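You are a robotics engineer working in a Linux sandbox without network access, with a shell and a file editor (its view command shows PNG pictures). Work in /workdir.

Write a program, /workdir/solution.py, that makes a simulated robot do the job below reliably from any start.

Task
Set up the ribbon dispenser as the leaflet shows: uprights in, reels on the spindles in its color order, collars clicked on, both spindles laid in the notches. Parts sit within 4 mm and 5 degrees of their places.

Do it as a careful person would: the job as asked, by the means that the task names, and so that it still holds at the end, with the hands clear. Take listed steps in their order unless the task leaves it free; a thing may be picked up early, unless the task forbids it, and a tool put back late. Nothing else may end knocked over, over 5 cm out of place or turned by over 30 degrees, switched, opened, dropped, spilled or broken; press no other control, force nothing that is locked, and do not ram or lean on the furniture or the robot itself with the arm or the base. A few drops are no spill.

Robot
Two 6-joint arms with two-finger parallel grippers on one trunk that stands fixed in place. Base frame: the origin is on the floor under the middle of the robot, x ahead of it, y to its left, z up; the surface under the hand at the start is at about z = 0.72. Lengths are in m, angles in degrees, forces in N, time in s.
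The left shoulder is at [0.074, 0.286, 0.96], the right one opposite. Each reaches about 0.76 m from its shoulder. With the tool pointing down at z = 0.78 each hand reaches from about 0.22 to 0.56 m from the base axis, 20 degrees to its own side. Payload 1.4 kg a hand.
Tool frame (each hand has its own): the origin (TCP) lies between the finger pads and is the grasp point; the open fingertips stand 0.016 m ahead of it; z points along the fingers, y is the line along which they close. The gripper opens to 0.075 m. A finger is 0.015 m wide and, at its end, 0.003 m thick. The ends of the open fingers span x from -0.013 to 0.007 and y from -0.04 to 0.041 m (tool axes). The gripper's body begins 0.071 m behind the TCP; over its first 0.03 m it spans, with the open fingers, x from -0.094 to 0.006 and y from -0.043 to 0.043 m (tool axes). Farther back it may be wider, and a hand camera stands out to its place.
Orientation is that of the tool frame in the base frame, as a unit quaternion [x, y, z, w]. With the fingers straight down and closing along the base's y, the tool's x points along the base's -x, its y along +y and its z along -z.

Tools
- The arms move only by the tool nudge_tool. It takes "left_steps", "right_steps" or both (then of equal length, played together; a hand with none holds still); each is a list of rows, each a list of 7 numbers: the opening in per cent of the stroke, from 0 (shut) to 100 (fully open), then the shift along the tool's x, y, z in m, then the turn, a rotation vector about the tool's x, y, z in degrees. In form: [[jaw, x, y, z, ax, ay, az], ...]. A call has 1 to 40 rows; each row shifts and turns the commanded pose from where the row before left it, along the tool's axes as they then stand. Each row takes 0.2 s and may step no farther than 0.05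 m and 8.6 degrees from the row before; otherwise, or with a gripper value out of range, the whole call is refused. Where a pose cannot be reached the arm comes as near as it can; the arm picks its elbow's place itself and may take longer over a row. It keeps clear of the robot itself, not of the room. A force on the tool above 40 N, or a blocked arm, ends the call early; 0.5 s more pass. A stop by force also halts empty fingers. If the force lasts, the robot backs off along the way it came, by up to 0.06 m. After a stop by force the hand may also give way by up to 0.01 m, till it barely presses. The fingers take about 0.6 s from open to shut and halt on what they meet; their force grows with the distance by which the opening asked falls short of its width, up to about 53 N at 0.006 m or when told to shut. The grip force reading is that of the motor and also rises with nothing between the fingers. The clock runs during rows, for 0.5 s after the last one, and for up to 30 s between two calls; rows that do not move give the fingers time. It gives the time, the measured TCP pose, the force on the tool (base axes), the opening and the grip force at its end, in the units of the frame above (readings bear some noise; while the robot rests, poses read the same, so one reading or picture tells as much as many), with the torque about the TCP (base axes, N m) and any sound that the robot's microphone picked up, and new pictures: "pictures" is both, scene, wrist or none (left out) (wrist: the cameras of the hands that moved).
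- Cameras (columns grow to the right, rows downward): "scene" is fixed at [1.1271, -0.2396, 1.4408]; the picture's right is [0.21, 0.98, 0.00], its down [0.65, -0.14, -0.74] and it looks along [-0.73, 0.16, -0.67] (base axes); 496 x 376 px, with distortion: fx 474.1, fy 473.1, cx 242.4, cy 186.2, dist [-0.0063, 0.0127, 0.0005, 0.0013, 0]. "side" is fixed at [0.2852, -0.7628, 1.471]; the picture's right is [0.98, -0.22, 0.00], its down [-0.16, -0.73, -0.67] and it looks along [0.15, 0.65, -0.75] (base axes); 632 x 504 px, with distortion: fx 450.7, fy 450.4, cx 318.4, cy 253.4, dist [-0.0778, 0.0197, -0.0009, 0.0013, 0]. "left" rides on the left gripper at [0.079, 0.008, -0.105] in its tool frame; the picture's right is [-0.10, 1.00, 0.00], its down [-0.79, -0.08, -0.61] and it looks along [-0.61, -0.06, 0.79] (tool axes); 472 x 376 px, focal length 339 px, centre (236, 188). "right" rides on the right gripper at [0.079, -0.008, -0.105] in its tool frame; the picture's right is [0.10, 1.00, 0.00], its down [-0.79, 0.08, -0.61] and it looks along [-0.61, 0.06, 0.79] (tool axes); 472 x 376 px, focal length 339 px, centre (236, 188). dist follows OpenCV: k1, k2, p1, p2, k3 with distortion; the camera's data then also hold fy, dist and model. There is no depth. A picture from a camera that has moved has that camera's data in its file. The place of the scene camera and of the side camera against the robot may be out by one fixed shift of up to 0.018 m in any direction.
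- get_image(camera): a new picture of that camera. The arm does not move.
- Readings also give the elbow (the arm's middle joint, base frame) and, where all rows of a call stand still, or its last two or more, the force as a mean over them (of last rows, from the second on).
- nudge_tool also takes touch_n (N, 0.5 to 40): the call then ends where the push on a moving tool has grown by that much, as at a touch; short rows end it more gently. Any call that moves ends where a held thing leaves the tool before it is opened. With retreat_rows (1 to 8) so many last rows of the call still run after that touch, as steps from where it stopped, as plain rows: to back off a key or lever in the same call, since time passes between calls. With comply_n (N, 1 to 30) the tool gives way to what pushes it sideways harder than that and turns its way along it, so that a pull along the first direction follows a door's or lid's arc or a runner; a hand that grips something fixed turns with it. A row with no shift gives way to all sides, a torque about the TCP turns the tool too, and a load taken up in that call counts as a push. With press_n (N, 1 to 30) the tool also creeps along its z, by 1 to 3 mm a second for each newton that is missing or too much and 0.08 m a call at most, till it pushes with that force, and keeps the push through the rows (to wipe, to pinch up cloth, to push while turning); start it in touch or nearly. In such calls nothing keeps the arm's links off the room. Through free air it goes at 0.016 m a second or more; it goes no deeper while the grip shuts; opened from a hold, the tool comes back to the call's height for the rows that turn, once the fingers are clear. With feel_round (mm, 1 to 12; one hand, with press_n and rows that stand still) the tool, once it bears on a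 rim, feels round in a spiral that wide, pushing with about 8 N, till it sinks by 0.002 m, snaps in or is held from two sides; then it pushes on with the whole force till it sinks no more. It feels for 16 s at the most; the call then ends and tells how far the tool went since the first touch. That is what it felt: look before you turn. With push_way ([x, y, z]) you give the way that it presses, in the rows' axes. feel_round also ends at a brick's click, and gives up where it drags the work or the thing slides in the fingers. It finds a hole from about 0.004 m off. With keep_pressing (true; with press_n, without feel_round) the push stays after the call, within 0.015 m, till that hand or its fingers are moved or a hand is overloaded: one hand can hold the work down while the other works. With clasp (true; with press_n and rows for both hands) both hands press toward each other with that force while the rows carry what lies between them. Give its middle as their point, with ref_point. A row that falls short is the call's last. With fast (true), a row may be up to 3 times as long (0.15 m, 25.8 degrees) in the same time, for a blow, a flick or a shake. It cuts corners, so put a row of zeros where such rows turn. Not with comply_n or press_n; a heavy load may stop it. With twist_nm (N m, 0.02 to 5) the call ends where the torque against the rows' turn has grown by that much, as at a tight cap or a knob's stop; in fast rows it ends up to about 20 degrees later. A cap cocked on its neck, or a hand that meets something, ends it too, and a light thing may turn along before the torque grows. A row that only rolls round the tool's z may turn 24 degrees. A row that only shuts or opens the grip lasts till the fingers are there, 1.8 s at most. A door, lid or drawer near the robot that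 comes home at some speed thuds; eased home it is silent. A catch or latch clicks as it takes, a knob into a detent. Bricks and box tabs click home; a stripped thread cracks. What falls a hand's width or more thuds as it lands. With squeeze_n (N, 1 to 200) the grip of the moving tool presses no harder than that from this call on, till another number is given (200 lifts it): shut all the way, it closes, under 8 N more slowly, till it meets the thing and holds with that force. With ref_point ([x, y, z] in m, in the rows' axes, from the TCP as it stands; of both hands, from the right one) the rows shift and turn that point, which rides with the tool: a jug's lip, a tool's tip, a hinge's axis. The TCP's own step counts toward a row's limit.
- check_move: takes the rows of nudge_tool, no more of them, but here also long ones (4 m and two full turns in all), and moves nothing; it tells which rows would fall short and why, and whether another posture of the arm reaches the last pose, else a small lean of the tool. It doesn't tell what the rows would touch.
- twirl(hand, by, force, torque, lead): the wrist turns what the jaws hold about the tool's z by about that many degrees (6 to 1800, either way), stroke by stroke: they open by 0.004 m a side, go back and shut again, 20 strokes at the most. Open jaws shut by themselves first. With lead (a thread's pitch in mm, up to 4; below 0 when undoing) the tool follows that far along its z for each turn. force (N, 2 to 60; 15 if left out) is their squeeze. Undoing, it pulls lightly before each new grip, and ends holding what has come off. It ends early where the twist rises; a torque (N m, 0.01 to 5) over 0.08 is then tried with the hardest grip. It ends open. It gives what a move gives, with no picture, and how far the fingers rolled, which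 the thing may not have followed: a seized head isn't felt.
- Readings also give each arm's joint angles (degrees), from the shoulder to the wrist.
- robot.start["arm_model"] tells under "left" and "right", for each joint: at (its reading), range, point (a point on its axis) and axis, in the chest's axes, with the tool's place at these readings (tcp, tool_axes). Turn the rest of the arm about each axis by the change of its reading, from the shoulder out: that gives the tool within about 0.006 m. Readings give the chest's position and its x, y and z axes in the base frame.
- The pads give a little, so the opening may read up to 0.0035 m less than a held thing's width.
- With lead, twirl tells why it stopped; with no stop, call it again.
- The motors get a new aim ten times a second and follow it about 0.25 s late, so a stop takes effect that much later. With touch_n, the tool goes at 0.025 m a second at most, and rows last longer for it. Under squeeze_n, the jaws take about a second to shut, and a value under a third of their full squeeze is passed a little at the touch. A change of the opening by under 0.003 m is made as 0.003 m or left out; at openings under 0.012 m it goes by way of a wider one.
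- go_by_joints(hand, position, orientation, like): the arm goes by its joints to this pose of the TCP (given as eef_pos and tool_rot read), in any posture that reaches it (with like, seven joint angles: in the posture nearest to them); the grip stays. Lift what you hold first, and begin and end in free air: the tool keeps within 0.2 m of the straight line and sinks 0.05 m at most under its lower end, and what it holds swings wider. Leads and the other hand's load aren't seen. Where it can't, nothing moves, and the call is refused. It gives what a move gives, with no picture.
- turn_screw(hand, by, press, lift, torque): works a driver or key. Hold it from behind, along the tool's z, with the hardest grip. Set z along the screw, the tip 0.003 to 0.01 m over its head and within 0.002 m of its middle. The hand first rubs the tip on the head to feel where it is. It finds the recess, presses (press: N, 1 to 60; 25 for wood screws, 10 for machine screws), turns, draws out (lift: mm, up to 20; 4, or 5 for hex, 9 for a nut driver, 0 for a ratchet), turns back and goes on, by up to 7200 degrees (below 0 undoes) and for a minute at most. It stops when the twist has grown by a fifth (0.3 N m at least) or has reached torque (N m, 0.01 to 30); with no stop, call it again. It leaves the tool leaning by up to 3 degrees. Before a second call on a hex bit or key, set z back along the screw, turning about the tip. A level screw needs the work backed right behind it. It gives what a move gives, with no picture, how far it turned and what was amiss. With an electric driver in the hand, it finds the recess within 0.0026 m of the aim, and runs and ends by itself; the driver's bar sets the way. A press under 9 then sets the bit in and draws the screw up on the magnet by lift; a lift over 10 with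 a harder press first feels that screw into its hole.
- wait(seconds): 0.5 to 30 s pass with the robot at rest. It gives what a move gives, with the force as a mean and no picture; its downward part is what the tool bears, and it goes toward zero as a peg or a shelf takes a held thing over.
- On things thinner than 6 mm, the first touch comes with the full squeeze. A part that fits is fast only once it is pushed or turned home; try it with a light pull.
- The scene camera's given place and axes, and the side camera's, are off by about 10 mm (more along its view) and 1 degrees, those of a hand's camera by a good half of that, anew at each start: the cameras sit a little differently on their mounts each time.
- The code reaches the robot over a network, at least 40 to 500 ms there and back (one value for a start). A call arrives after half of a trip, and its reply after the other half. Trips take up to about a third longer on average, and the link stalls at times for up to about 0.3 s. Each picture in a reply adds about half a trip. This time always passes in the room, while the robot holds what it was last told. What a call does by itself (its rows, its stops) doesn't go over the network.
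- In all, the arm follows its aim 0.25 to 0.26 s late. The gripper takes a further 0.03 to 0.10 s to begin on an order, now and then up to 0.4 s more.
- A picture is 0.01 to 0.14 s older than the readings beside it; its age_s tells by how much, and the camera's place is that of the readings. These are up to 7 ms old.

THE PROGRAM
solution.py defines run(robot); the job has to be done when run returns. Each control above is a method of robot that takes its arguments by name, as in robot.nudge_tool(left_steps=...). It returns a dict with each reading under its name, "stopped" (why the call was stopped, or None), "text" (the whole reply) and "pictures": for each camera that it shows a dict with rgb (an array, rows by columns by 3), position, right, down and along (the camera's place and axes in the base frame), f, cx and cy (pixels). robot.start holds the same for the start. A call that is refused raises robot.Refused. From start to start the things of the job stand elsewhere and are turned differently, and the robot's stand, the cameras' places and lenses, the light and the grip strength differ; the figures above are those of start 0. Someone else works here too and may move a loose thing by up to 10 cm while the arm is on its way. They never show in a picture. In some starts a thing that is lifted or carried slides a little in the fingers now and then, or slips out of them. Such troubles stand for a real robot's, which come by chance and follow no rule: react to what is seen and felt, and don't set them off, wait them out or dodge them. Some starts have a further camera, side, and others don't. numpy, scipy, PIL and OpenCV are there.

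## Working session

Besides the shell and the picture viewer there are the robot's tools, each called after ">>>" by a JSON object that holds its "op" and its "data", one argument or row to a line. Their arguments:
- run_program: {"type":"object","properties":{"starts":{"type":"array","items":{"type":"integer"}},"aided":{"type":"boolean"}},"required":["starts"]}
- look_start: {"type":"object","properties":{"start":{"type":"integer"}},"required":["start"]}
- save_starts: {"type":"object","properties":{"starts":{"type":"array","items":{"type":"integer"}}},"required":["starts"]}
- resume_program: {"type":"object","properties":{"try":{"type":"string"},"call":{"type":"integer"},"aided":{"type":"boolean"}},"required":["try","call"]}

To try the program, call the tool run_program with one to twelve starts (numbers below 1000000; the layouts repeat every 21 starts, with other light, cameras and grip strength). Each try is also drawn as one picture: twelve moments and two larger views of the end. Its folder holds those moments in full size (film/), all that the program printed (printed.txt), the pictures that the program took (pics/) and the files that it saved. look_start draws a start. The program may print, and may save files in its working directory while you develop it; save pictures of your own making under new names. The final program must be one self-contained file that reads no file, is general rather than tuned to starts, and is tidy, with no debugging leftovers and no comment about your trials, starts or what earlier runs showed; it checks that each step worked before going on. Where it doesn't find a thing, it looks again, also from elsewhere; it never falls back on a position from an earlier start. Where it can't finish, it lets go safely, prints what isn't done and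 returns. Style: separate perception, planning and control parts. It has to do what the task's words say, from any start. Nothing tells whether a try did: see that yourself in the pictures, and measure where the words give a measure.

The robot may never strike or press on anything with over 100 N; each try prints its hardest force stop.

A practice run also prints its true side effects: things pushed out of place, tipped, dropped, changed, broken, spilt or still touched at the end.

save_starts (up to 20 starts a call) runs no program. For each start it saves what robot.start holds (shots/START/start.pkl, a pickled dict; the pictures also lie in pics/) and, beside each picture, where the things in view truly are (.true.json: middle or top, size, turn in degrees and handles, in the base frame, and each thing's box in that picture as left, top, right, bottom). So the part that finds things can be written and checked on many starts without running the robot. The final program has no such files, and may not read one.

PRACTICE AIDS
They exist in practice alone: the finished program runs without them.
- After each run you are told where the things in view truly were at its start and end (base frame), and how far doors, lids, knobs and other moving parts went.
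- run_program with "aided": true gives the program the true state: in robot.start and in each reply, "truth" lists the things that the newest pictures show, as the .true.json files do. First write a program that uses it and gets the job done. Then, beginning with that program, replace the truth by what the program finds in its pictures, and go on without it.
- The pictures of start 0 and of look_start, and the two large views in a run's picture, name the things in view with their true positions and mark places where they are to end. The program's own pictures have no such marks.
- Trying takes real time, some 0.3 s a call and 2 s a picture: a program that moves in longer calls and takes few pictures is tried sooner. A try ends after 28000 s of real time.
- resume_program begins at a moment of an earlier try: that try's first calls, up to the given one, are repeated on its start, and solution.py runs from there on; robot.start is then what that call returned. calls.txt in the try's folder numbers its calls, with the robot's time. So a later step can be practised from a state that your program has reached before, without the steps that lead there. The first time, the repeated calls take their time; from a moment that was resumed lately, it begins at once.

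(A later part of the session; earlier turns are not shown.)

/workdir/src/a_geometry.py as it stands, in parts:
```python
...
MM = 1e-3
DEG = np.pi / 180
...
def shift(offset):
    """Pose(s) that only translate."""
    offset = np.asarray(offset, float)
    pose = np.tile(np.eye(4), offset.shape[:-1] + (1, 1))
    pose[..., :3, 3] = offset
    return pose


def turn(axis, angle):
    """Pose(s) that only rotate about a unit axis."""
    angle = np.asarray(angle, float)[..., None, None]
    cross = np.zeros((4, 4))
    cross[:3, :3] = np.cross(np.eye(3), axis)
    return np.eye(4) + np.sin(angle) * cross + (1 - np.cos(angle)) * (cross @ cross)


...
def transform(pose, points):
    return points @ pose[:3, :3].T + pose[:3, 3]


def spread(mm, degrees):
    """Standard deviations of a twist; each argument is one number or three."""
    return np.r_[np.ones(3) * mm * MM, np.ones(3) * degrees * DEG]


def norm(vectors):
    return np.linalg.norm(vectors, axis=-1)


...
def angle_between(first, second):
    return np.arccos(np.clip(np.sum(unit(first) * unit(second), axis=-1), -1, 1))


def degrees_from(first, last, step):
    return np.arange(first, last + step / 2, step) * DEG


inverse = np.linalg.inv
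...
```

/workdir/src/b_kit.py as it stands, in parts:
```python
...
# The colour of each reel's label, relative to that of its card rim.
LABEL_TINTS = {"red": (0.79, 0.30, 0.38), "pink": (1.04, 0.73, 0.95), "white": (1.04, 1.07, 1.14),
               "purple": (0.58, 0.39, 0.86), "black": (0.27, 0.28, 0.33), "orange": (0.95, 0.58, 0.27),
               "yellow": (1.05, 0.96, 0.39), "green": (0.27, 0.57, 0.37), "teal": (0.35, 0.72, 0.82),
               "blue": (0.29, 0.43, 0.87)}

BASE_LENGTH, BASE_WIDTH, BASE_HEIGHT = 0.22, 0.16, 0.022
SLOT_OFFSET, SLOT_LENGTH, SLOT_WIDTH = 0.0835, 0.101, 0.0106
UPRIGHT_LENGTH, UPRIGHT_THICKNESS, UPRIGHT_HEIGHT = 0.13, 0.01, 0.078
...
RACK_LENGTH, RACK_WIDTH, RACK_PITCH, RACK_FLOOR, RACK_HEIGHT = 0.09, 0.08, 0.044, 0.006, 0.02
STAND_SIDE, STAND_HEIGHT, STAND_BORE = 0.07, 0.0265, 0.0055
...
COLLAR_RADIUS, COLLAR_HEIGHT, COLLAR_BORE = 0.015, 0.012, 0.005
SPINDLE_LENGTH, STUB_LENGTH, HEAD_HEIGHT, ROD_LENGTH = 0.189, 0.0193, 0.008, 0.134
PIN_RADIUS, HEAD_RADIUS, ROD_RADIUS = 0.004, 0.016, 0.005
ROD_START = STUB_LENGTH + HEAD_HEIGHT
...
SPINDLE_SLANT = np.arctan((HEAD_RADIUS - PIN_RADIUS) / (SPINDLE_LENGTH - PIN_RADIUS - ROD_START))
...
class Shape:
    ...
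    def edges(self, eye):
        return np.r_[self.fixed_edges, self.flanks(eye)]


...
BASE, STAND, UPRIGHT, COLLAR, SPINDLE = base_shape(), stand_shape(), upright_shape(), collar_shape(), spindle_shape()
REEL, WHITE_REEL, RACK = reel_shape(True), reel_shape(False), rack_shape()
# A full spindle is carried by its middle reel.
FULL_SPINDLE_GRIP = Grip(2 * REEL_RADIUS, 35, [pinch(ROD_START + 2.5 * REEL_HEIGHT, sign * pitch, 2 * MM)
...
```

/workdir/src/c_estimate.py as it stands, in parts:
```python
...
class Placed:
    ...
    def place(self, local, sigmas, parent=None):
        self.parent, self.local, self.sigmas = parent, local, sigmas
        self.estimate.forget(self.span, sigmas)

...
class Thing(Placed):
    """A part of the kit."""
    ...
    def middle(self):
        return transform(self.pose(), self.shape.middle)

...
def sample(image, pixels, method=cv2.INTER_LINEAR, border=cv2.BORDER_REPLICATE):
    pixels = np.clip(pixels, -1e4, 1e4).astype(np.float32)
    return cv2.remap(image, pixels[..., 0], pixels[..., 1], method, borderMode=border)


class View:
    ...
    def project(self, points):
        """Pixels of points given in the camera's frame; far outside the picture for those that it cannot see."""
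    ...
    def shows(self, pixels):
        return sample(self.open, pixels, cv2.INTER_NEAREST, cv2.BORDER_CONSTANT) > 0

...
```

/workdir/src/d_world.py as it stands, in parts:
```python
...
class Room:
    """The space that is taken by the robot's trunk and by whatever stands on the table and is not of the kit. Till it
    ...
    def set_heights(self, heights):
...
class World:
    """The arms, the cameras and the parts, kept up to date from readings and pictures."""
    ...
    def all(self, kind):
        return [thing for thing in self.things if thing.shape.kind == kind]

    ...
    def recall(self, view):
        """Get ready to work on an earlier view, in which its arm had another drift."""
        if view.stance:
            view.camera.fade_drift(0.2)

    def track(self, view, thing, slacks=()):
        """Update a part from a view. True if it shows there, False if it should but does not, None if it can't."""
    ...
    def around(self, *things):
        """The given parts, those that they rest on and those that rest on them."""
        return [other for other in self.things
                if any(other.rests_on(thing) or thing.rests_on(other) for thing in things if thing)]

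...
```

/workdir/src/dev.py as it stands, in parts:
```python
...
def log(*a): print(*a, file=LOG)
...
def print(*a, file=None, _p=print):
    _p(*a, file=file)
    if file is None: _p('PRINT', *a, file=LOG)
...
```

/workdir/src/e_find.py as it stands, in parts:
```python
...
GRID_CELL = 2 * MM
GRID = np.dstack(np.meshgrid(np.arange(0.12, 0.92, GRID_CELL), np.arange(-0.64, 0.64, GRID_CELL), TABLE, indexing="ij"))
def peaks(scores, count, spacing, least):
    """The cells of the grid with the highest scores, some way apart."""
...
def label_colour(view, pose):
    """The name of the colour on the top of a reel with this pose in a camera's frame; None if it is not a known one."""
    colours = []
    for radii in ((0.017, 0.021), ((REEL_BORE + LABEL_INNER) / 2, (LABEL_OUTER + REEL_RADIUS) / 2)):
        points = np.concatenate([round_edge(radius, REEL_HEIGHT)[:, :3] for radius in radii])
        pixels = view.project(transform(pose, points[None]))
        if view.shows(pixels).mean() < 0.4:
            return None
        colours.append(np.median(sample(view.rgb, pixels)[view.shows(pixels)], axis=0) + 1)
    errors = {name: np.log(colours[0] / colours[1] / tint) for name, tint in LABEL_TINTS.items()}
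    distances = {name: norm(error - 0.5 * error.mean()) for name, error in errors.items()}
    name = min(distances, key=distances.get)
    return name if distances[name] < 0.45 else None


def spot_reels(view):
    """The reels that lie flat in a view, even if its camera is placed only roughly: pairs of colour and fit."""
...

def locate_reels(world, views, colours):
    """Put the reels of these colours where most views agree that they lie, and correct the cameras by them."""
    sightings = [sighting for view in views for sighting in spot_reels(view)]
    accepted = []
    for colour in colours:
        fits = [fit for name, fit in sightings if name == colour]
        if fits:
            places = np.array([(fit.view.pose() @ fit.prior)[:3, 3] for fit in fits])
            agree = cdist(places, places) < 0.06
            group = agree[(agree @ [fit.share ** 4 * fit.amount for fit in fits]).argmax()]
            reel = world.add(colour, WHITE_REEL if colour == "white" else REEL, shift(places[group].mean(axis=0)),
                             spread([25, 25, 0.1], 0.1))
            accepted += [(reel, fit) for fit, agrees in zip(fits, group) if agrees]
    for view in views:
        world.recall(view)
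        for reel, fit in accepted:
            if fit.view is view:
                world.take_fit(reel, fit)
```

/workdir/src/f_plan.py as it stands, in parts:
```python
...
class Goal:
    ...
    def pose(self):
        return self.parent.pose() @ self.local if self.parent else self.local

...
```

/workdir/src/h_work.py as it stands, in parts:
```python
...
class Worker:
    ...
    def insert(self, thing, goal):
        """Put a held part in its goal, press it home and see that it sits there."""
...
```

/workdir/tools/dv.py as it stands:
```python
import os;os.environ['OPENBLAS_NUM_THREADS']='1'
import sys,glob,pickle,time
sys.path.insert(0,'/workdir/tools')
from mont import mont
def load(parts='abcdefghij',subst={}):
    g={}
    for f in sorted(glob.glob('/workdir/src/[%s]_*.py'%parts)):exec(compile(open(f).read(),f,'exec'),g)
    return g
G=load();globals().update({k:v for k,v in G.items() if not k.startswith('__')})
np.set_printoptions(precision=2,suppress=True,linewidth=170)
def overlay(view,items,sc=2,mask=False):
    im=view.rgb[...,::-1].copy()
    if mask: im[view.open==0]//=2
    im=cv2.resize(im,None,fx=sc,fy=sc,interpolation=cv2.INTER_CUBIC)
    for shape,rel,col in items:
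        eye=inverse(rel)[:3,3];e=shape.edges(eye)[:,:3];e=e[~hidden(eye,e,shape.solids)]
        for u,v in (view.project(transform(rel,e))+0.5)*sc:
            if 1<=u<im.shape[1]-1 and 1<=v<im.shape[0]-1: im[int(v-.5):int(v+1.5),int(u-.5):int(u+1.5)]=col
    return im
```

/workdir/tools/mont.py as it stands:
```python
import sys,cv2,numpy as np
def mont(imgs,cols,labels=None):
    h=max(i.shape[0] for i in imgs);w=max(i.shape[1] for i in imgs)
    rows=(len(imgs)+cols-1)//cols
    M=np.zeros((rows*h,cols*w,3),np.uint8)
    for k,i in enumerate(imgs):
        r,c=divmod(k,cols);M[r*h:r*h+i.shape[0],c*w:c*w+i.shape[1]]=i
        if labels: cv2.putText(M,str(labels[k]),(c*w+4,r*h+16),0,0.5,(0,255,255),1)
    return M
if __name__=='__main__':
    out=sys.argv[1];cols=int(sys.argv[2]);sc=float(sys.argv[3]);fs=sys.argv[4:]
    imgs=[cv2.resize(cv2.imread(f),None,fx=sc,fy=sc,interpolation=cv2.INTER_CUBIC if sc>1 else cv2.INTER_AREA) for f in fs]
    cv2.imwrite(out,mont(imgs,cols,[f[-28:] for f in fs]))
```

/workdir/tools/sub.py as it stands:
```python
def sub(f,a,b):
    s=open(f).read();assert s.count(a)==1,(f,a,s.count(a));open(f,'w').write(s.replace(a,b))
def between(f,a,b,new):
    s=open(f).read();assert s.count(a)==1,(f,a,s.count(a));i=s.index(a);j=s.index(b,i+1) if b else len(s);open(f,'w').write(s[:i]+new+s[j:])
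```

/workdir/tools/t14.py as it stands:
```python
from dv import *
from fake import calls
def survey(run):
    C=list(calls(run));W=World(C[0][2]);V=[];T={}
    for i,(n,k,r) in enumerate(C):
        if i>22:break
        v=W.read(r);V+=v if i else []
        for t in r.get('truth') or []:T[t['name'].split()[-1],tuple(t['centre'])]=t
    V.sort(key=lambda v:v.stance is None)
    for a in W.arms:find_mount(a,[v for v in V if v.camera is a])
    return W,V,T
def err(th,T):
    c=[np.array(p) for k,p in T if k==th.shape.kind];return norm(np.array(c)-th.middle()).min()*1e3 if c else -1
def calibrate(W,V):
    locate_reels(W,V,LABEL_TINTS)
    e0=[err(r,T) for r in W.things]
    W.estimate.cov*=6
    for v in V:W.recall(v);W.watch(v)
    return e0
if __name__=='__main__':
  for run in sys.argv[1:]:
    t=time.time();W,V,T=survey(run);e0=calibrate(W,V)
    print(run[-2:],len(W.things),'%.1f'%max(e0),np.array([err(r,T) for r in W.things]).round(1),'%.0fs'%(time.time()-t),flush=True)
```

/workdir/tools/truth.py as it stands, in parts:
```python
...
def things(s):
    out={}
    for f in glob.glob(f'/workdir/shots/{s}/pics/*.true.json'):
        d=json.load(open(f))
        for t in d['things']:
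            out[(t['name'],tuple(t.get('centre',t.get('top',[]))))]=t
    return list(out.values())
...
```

View /workdir/v/a.jpg

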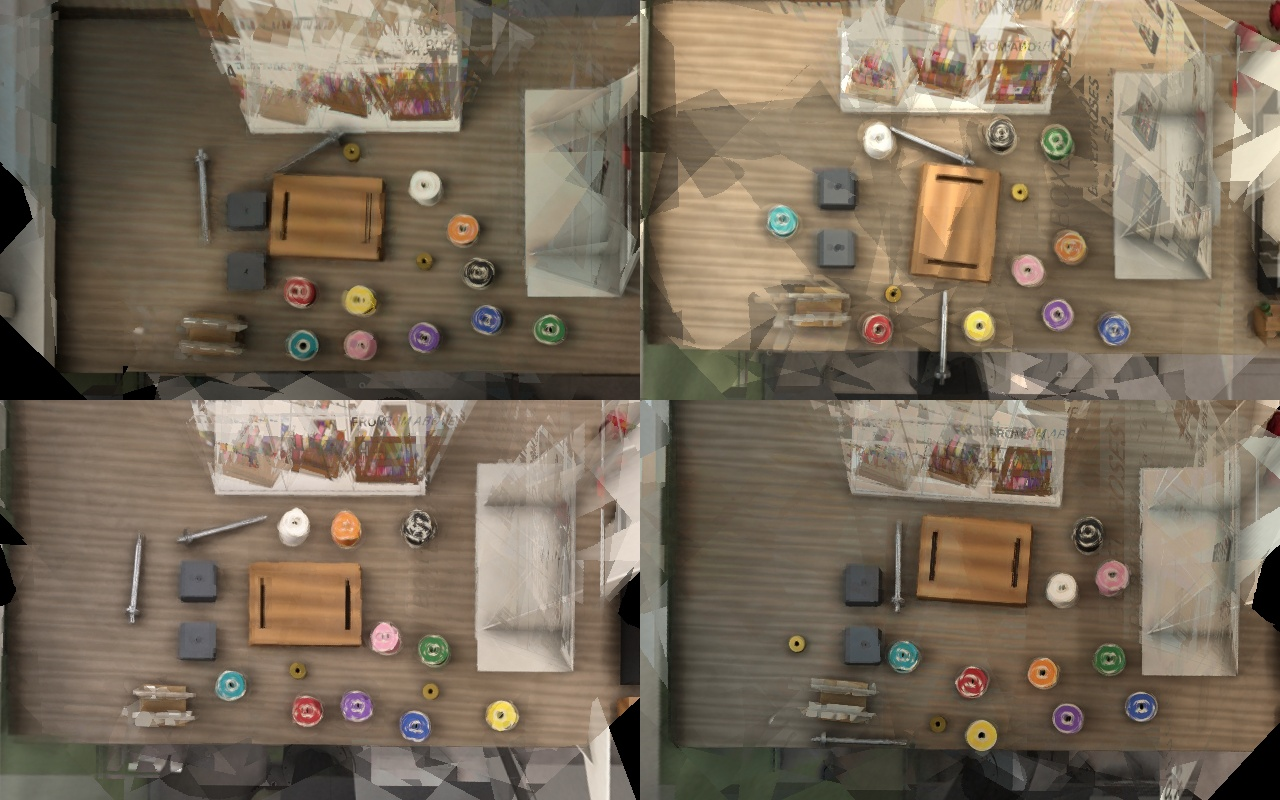

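```bash
cd /workdir && python3 - <<'E'
import sys;sys.path.insert(0,'tools')
from sub import *
sub('src/e_find.py','''    errors = {name: np.log(colours[0] / colours[1] / tint) for name, tint in LABEL_TINTS.items()}
    distances = {name: norm(error - 0.5 * error.mean()) for name, error in errors.items()}
    name = min(distances, key=distances.get)
    return name if distances[name] < 0.45 else None
''','''    distances = {name: norm(colours[0] / colours[1] - tint) for name, tint in LABEL_TINTS.items()}
    name = min(distances, key=distances.get)
    TINTS.append((name, colours[0] / colours[1]))
    return name if distances[name] < 0.35 else None
''')
E
cat > tools/t16.py <<'E'
from t14 import *
G['TINTS']=TI=[]
R={}
old=G['label_colour']
for run in sys.argv[1:]:
    W,V,T=survey(run);P=np.array([p for k,p in T if k=='reel'])
    for v in V:
        for c,f in spot_reels(v):
            old(v,f.pose);R.setdefault(c,[]).append((run[-2:],norm(P-(v.pose()@f.prior)[:3,3]).argmin(),TI[-1][1]))
for c,l in R.items():
    wrong=sum(len(x)-np.bincount(x).max() for r in {a for a,_,_ in l} for x in [[i for a,i,_ in l if a==r]])
    print(c,len(l),'wrong',wrong,*np.percentile([t for _,_,t in l],[2,50,98],axis=0))
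E
python3 tools/t16.py runs/012_start*; sed -i '/TINTS.append/d' src/e_find.py
```

```text
green 73 wrong 0 [0.23 0.5  0.3 ] [0.28 0.55 0.36] [0.4  0.63 0.46]
purple 66 wrong 3 [0.51 0.34 0.69] [0.55 0.38 0.8 ] [0.65 0.55 0.85]
orange 76 wrong 4 [0.87 0.56 0.24] [0.94 0.6  0.3 ] [0.99 0.68 0.5 ]
yellow 52 wrong 3 [0.96 0.76 0.32] [1.04 0.97 0.39] [1.09 1.04 0.68]
white 76 wrong 5 [1.   0.96 1.02] [1.09 1.13 1.21] [1.15 1.18 1.26]
red 46 wrong 0 [0.67 0.2  0.24] [0.74 0.25 0.29] [0.82 0.48 0.51]
black 69 wrong 1 [0.17 0.16 0.16] [0.21 0.21 0.22] [0.31 0.31 0.32]
pink 66 wrong 4 [0.8  0.7  0.81] [1.01 0.74 0.93] [1.05 0.88 0.98]
blue 54 wrong 0 [0.22 0.35 0.64] [0.27 0.39 0.78] [0.4  0.48 0.85]
teal 55 wrong 0 [0.18 0.61 0.67] [0.25 0.66 0.74] [0.64 0.84 0.89]
```

```bash
cd /workdir && python3 - <<'E'
import sys;sys.path.insert(0,'tools')
from sub import *
between('src/b_kit.py','LABEL_TINTS = ','\nBASE_LENGTH','''LABEL_TINTS = {"red": (0.75, 0.27, 0.31), "pink": (1.01, 0.74, 0.93), "white": (1.07, 1.1, 1.18),
               "purple": (0.56, 0.39, 0.8), "black": (0.22, 0.22, 0.23), "orange": (0.94, 0.6, 0.31),
               "yellow": (1.04, 0.97, 0.41), "green": (0.28, 0.55, 0.36), "teal": (0.28, 0.68, 0.76),
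               "blue": (0.27, 0.39, 0.78)}
# The tones of the other parts against the table's: the logarithms of brightness, red over green and green over blue,
# each with its spread.
TONES = {"table": ((0, 0, 0), (0.35, 0.045, 0.06)), "base": ((-0.04, 0.17, 0.22), (0.3, 0.06, 0.08)),
         "stand": ((-0.45, -0.21, -0.3), (0.35, 0.06, 0.08)), "collar": ((0, 0.05, 0.52), (0.6, 0.07, 0.16)),
         "upright": ((0.7, -0.12, -0.14), (0.25, 0.05, 0.06)), "spindle": ((0.25, -0.14, -0.18), (0.4, 0.05, 0.07))}
''')
sub('src/e_find.py','''def locate_reels(''','''class Overview:
    """Some well-placed views, laid over each other as if seen from above. What shows known parts is left out."""

    def __init__(self, world, views):
        self.world, self.views, self.likeness = world, views, []
        for view in views:
            logs = np.log(cv2.GaussianBlur(view.rgb.astype(np.float32), (0, 0), 0.8) + 6)
            tones = np.dstack([logs.mean(axis=2), -np.diff(logs)])
            tones -= self.table_tone(view, tones)
            odds = {kind: np.exp(-0.5 * np.sum(((tones - np.float32(mean)) / np.float32(sigmas)) ** 2, axis=2))
                    for kind, (mean, sigmas) in TONES.items()}
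            self.likeness.append({kind: odds[kind] / (odds[kind] + odds["table"] * (kind != "table") + 0.02)
                                  for kind in odds})

    @staticmethod
    def table_tone(view, tones):
        """The commonest warm tone where the table is."""
        pixels = view.pixels(GRID[50:-50:4, ::4])
        seen = sample(tones, pixels)[view.shows(pixels)]
        seen = np.r_[seen[(seen[:, 1] + seen[:, 2] > 0.12) & (seen[:, 1] + seen[:, 2] < 0.62)], [[4.6, 0.15, 0.2]]]
        tone = np.median(seen, axis=0)
        for _ in range(3):
            distances = norm((seen - tone) / TONES["table"][1])
            tone = np.median(seen[distances <= np.median(distances)], axis=0)
        return tone

    def explained(self, view):
        """The pixels of a view that show known parts."""
        mask = np.zeros(view.rgb.shape[:2], np.uint8)
        for thing in self.world.things:
            points = transform(inverse(view.pose()) @ thing.pose(), thing.shape.fixed_edges[:, :3])
            if angle_between(points, Z).max() < 70 * DEG:
                cv2.fillConvexPoly(mask, cv2.convexHull(view.project(points).round().astype(np.int32)), 1)
        return cv2.dilate(mask, np.ones((3, 3)))

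    def map_of(self, kind, height):
        """How much each cell of a level plane looks like a kind of part, from 0 to 1."""
        total, weight = np.zeros(GRID.shape[:2], np.float32), 0.1
        for view, likeness in zip(self.views, self.likeness):
            pixels, sights = view.pixels(GRID + height * Z), view.pose()[:3, 3] - GRID
            weights = (sights[..., 2] / norm(sights)) ** 3 * view.shows(pixels) * (1 - sample(self.explained(view), pixels))
            total += weights * sample(likeness[kind], pixels)
            weight += weights
        return np.float32(total / weight)

    def candidates(self, shape, rest, height, yaws):
        """Poses where the outline, at some height, of a part that rests in the given way best matches its tone."""
        reach = int(shape.radius / GRID_CELL) + 7
        cells = np.dstack([*(np.indices((2 * reach + 1,) * 2) - reach) * GRID_CELL, np.ones((2 * reach + 1,) * 2 + (2,))])
        outline = np.any([np.einsum("xyk,sfk->xysf", cells * [1, 1, level, 1], shape.solids @ inverse(rest))
                          .max(axis=3).min(axis=2) < 0 for level in height + np.arange(-4, 5, 2) * MM], axis=0)
        inward, outward = ndimage.distance_transform_edt(outline), ndimage.distance_transform_edt(~outline)
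        rim, surround = outline & (inward <= 7), (outward > 1) & (outward <= 5)
        template = np.float32(rim / rim.sum() - surround / surround.sum())
        likeness = self.map_of(shape.kind, height)
        scores = np.array([cv2.filter2D(likeness, -1, cv2.warpAffine(
            template, cv2.getRotationMatrix2D((reach, reach), yaw / DEG, 1), template.shape)) for yaw in yaws])
        return [shift(GRID[cell]) @ turn(Z, yaws[scores[:, cell[0], cell[1]].argmax()]) @ rest
                for cell in peaks(scores.max(axis=0), 5, 0.02, 0.15)]

    def evidence(self, thing):
        """The share of a part's edges that the nearest views show where it is supposed to be."""
        found = amount = 0.0
        for view in sorted(self.views, key=lambda view: norm(view.pose()[:3, 3] - thing.middle())):
            if amount < 3 * len(thing.shape.skin) + 250 and view.shows(view.pixels(thing.middle()[None, None])).all():
                fit, _ = self.world.fit(view, thing)
                found, amount = found + fit.share * fit.amount, amount + fit.amount
        return found / (amount + 5)

    def choose(self, thing, placings):
        """Put a part where there is most evidence for it, out of placings (pose, uncertainty, parent), if there is
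        enough."""
        shares = []
        for placing in placings:
            thing.place(*placing)
            shares.append(self.evidence(thing))
            if shares[-1] > 0.85:
                break
        DEBUG(thing, placings, shares)
        if max(shares, default=0) < World.LEAST_SHARE[thing.shape.kind]:
            return False
        thing.place(*placings[np.argmax(shares)])
        self.world.things.append(thing)
        for view in self.views:
            self.world.recall(view)
            self.world.track(view, thing)
        return True

    def find(self, thing):
        """Look for a part in each of the ways in which it may rest."""
        if thing.shape is SPINDLE:
            stands = [stand for stand in self.world.all("stand") if len(self.world.around(stand)) == 1]
            if self.choose(thing, [(IN_STAND, spread(0.3, 0.15), stand) for stand in stands]):
                return True
        return any(self.choose(thing, [(pose, sigmas, None) for pose in self.candidates(thing.shape, rest, height, yaws)])
                   for rest, height, yaws, sigmas in RESTS[thing.shape.kind])

    def carve(self):
        """Free the room of all space through which the bare table or a known part was seen."""
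        room = self.world.room
        cells = room.points[:, :, :round(room.TALLEST / room.CELL)]
        flat, free, blocked = cells.reshape(len(cells), -1, 3), 0, 0
        for view, likeness in zip(self.views, self.likeness):
            known = cv2.dilate(self.explained(view), np.ones((9, 9)))
            wood = cv2.GaussianBlur(likeness["table"], (0, 0), 1.5) > 0.5
            patches, _ = ndimage.label(ndimage.binary_opening((wood | known) & view.open, np.ones((5, 5))))
            large = np.bincount(patches.ravel()) > 0.04 * patches.size
            through = cv2.morphologyEx(np.uint8(large[patches] & (patches > 0)), cv2.MORPH_CLOSE, np.ones((7, 7)))
            pixels = view.pixels(flat)
            shown, passed = view.shows(pixels), sample(through, pixels, cv2.INTER_NEAREST) > 0
            free, blocked = free + (shown & passed), blocked + (shown & ~passed)
        taken = (6 * free <= blocked).reshape(cells.shape[:3])
        heights = np.max(taken * (np.arange(taken.shape[2]) + 1), axis=2) * room.CELL
        room.bare = ~ndimage.binary_opening(heights > 0, np.ones((4, 4)))
        room.set_heights(np.where(ndimage.binary_erosion(room.bare, iterations=2), 0, heights))


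def locate_reels(''')
sub('src/b_kit.py','''# A full spindle is carried''','''IN_STAND = shift((STAND_HEIGHT - STUB_LENGTH) * Z)
ON_ITS_SIDE = turn(Y, np.pi / 2 + SPINDLE_SLANT) @ shift(-SPINDLE.middle)
ON_ITS_SIDE[2, 3] += HEAD_RADIUS * np.cos(SPINDLE_SLANT) - (SPINDLE.middle[2] - ROD_START) * np.sin(SPINDLE_SLANT)
# The ways in which parts rest on the table: the pose, the height of the outline as seen from above, the turns to try,
# and how sure the pose is once that outline has been found.
RESTS = {"base": [(np.eye(4), BASE_HEIGHT, degrees_from(0, 177, 3), spread([2, 2, 0.1], [0.05, 0.05, 2]))],
         "stand": [(np.eye(4), STAND_HEIGHT, degrees_from(0, 85, 5), spread([3, 3, 0.1], [0.05, 0.05, 4]))],
         "collar": [(np.eye(4), COLLAR_HEIGHT, [0.0], spread([2, 2, 0.1], 0.1))],
         "upright": [(shift(RACK_FLOOR * Z), RACK_FLOOR + UPRIGHT_HEIGHT, degrees_from(0, 177, 3),
                      spread([3, 3, 0.2], [0.7, 0.2, 2]))],
         "spindle": [(ON_ITS_SIDE, 0.012, degrees_from(0, 357, 3), spread([3, 1.5, 5], [1.5, 3, 0]))]}
# A full spindle is carried''')
E
cat > tools/t17.py <<'E'
from t14 import *
import t14
out=[];L=[]
G['DEBUG']=lambda t,p,s:L.append(t.name[:2]+'['+' '.join('%d'%(100*x) for x in s)+']')
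for run in sys.argv[2:]:
    W,V,T=survey(run);t14.T=T;calibrate(W,V);t0=time.time();L.clear()
    A=np.array([r.middle()[:2] for r in W.things]);B=np.array([p[:2] for k,p in T if k=='reel']);B=B[cdist(A,B).argmin(1)]
    M,_=cv2.estimateAffinePartial2D(B*1e3,A*1e3,ransacReprojThreshold=20);T={(k,tuple(np.r_[M@[p[0],p[1],1e-3],p[2]])):t for (k,p),t in T.items()}
    O=Overview(W,V)
    for sh in (BASE,STAND,STAND,UPRIGHT,UPRIGHT,COLLAR,COLLAR,SPINDLE,SPINDLE):
        t=Thing(W.estimate,sh.kind,sh,np.eye(4),spread(1,1));ok=O.find(t);L.append(('%.1f'%err(t,T) if sh is not STAND else '') if ok else 'MISS')
    t1=time.time();O.carve();print(run[-2:],len(W.all('reel')),' '.join(L),'%.0f+%.0fs'%(t1-t0,time.time()-t1),flush=True)
    im=cv2.applyColorMap(np.uint8(W.room.heights/.3*255),cv2.COLORMAP_JET);im[W.room.bare]=60;im=cv2.resize(im,None,fx=3,fy=3,interpolation=cv2.INTER_NEAREST)
    for t in W.things:
        for p in (transform(t.pose(),t.shape.edges(X)[:,:3])-Room.CORNER)*300+1.5:im[int(p[0]),int(p[1])]=255
    out.append(im[::-1,::-1][30:-70])
cv2.imwrite(sys.argv[1],mont(out,3,[r[-2:] for r in sys.argv[2:]]))
E
cat > tools/both.sh <<'E'
cd /workdir; python3 $1 /tmp/p1.png runs/012_start{42,43,45,48,49,51} > /tmp/a.txt 2>&1 & python3 $1 /tmp/p2.png runs/012_start{53,54,55,56,57,59} > /tmp/b.txt 2>&1; wait; cat /tmp/a.txt /tmp/b.txt; python3 tools/mont.py v/a.jpg 1 1 /tmp/p1.png /tmp/p2.png
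E
bash tools/both.sh tools/t17.py
```

```text
42 10 ba[98] 1.0 st[95]  st[95]  up[84 78 53 53 53] 1.2 up[78 53 45 0 0] 1.5 co[79 73 42 41 26] 127.7 co[74 42 37 40 38] 0.7 sp[19 12] sp[74 82 63 61 69] 2.8 sp[21 13] sp[74 65 59 62 53] 1.9 18+1s
43 10 ba[98] 1.1 st[93]  st[95]  up[90] 1.9 up[88] 1.9 co[73 75 32 32 24] 2.3 co[73 32 31 22 25] 149.9 sp[9 10] sp[87] 2.4 sp[10 10] sp[75 54 62 46 53] 4.3 17+1s
45 10 ba[98] 1.6 st[95]  st[94]  up[85] 3.3 up[89] 3.1 co[71 78 35 26 21] 266.9 co[72 37 28 26 23] 2.9 sp[13 12] sp[87] 3.4 sp[10 8] sp[62 44 46 50 46] 2.5 15+1s
48 10 ba[98] 1.3 st[95]  st[90]  up[87] 2.4 up[85] 2.7 co[83 77 39 48 36] 1.1 co[77 39 48 39 42] 109.5 sp[3 6] sp[85] 5.2 sp[3 7] sp[71 63 58 44 53] 2.6 17+1s
49 10 ba[97] 1.7 st[96]  st[94]  up[89] 1.1 up[88] 1.9 co[77 75 34 40 30] 325.4 co[75 35 39 28 23] 1.0 sp[8 10] sp[86] 2.9 sp[9 11] sp[67 59 53 65 49] 0.9 17+1s
51 10 ba[98] 1.5 st[96]  st[85]  up[91] 1.7 up[93] 1.7 co[77 74 30 35 29] 211.9 co[74 29 36 29 23] 2.3 sp[16 79] 1.9 sp[16] sp[82 74 55 60 45] 2.7 14+1s
53 10 ba[95] 0.3 st[91]  st[88]  up[87] 3.0 up[85] 2.7 co[80 80 38 35 28] 2.9 co[80 37 35 25 29] 260.6 sp[5 11] sp[91] 1.7 sp[4 10] sp[59 41 61 55 44] 230.8 17+1s
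54 10 ba[98] 1.8 st[95]  st[92]  up[84 86] 2.6 up[84 59 60 46 21] 2.5 co[79 81 44 43 30] 2.7 co[78 42 43 28 29] 75.5 sp[13 8] sp[76 83 66 67 74] 3.3 sp[13 7] sp[75 66 67 53 51] 2.1 17+1s
55 10 ba[97] 1.1 st[95]  st[98]  up[93] 3.1 up[86] 2.4 co[78 80 32 30 14] 3.2 co[76 32 34 15 13] 345.6 sp[6 5] sp[91] 4.0 sp[6 5] sp[69 43 33 51 55] 2.0 15+1s
56 10 ba[96] 0.3 st[95]  st[96]  up[89] 2.3 up[86] 2.1 co[74 84 33 29 22] 1.6 co[73 32 29 18 39] 88.0 sp[10 12] sp[78 66 60 79 53] 3.2 sp[9 12] sp[81 67 62 54 54] 1.5 17+1s
57 10 ba[96] 0.8 st[94]  st[98]  up[76 80 65 49 49] 1.0 up[76 57 49 54 30] 1.5 co[69 73 35 32 28] 326.3 co[69 37 31 28 20] 0.9 sp[8 4] sp[64 89] 5.9 sp[8 4] sp[61 54 47 44 54] 2.6 19+1s
59 10 ba[97] 2.1 st[90]  st[90]  up[91] 1.2 up[91] 1.1 co[75 76 31 31 27] 325.0 co[75 32 38 25 23] 0.5 sp[78 79] 0.7 sp[78] 1.0 12+1s
```

View /workdir/v/a.jpg

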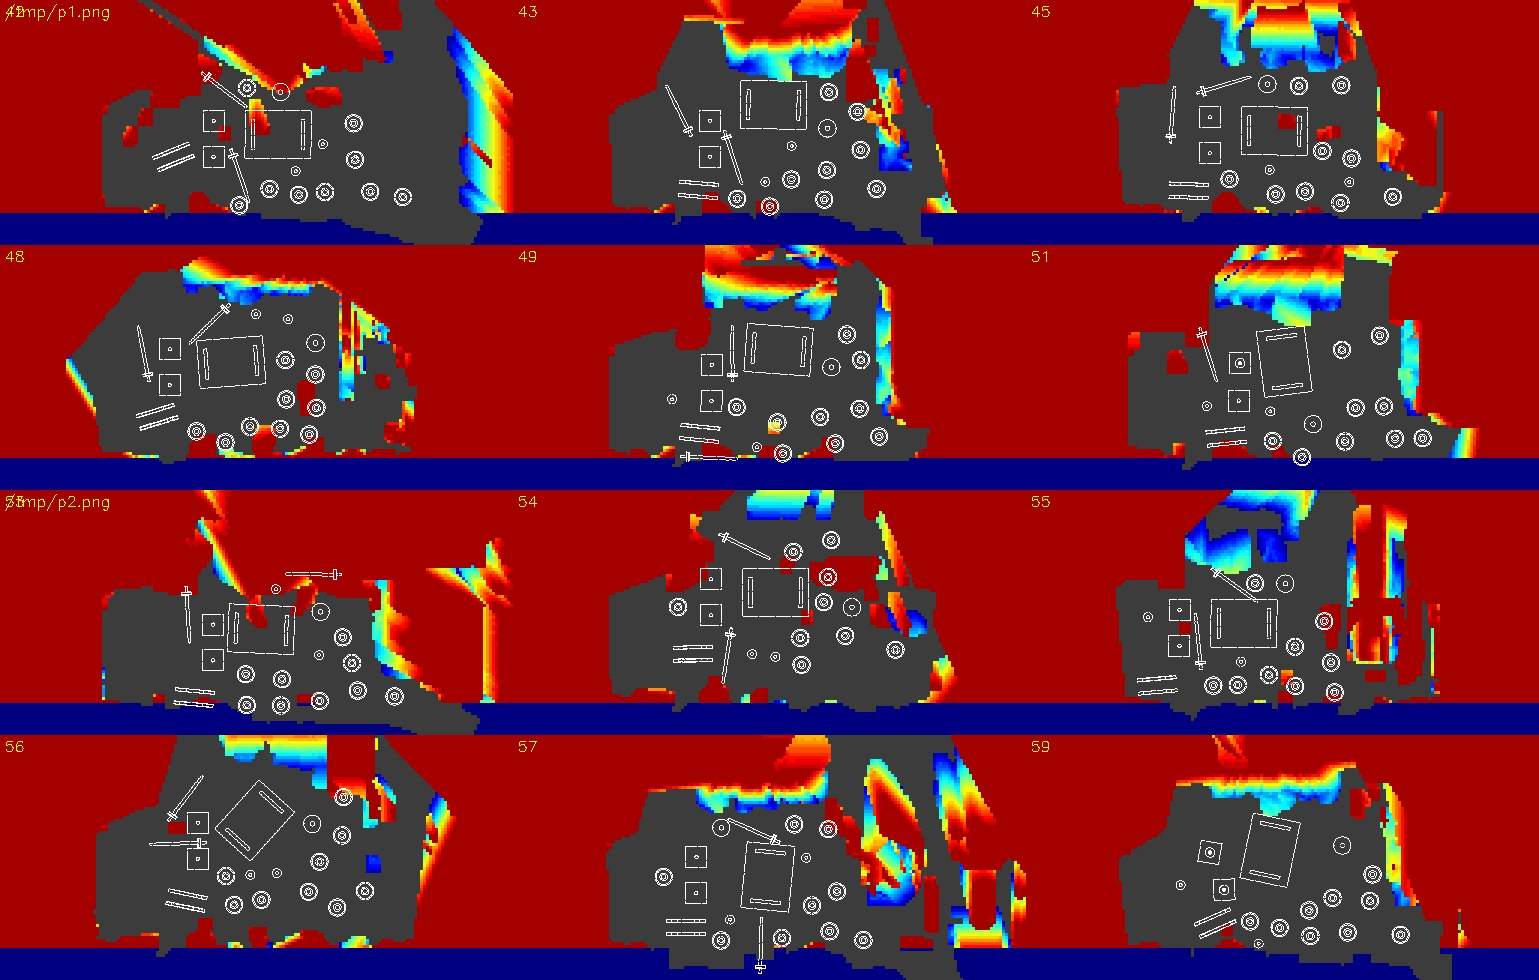

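```bash
cd /workdir && wc -l src/*.py exp/*.py tools/*.py | tail -60
```

```text
   198 src/a_geometry.py
   203 src/b_kit.py
   407 src/c_estimate.py
   163 src/d_world.py
    68 src/dev.py
   191 src/e_find.py
   299 src/f_plan.py
   109 src/g_control.py
   131 src/h_work.py
    59 exp/base.py
    22 exp/e1.py
    17 exp/e2.py
    23 exp/e3.py
    34 exp/e4.py
    35 exp/e5.py
    45 exp/e6.py
    14 exp/e7.py
     8 exp/e8.py
    25 exp/init.py
     7 tools/ba.py
    22 tools/cal0.py
    40 tools/cal1.py
    43 tools/cal2.py
    21 tools/cal3.py
    15 tools/cal4.py
    19 tools/dv.py
    44 tools/fake.py
    52 tools/fing.py
    15 tools/km.py
    16 tools/leaf.py
    13 tools/mont.py
    22 tools/pv.py
     6 tools/show.py
     4 tools/sub.py
    10 tools/t1.py
     5 tools/t10.py
    12 tools/t11.py
    15 tools/t12.py
    21 tools/t13.py
    23 tools/t14.py
    20 tools/t15.py
    12 tools/t16.py
    17 tools/t17.py
    13 tools/t2.py
    37 tools/t3.py
    28 tools/t4.py
    10 tools/t5.py
    19 tools/t6.py
     8 tools/t7.py
    26 tools/t8.py
    12 tools/t9.py
    16 tools/truth.py
    40 tools/vis0.py
  2734 total
```

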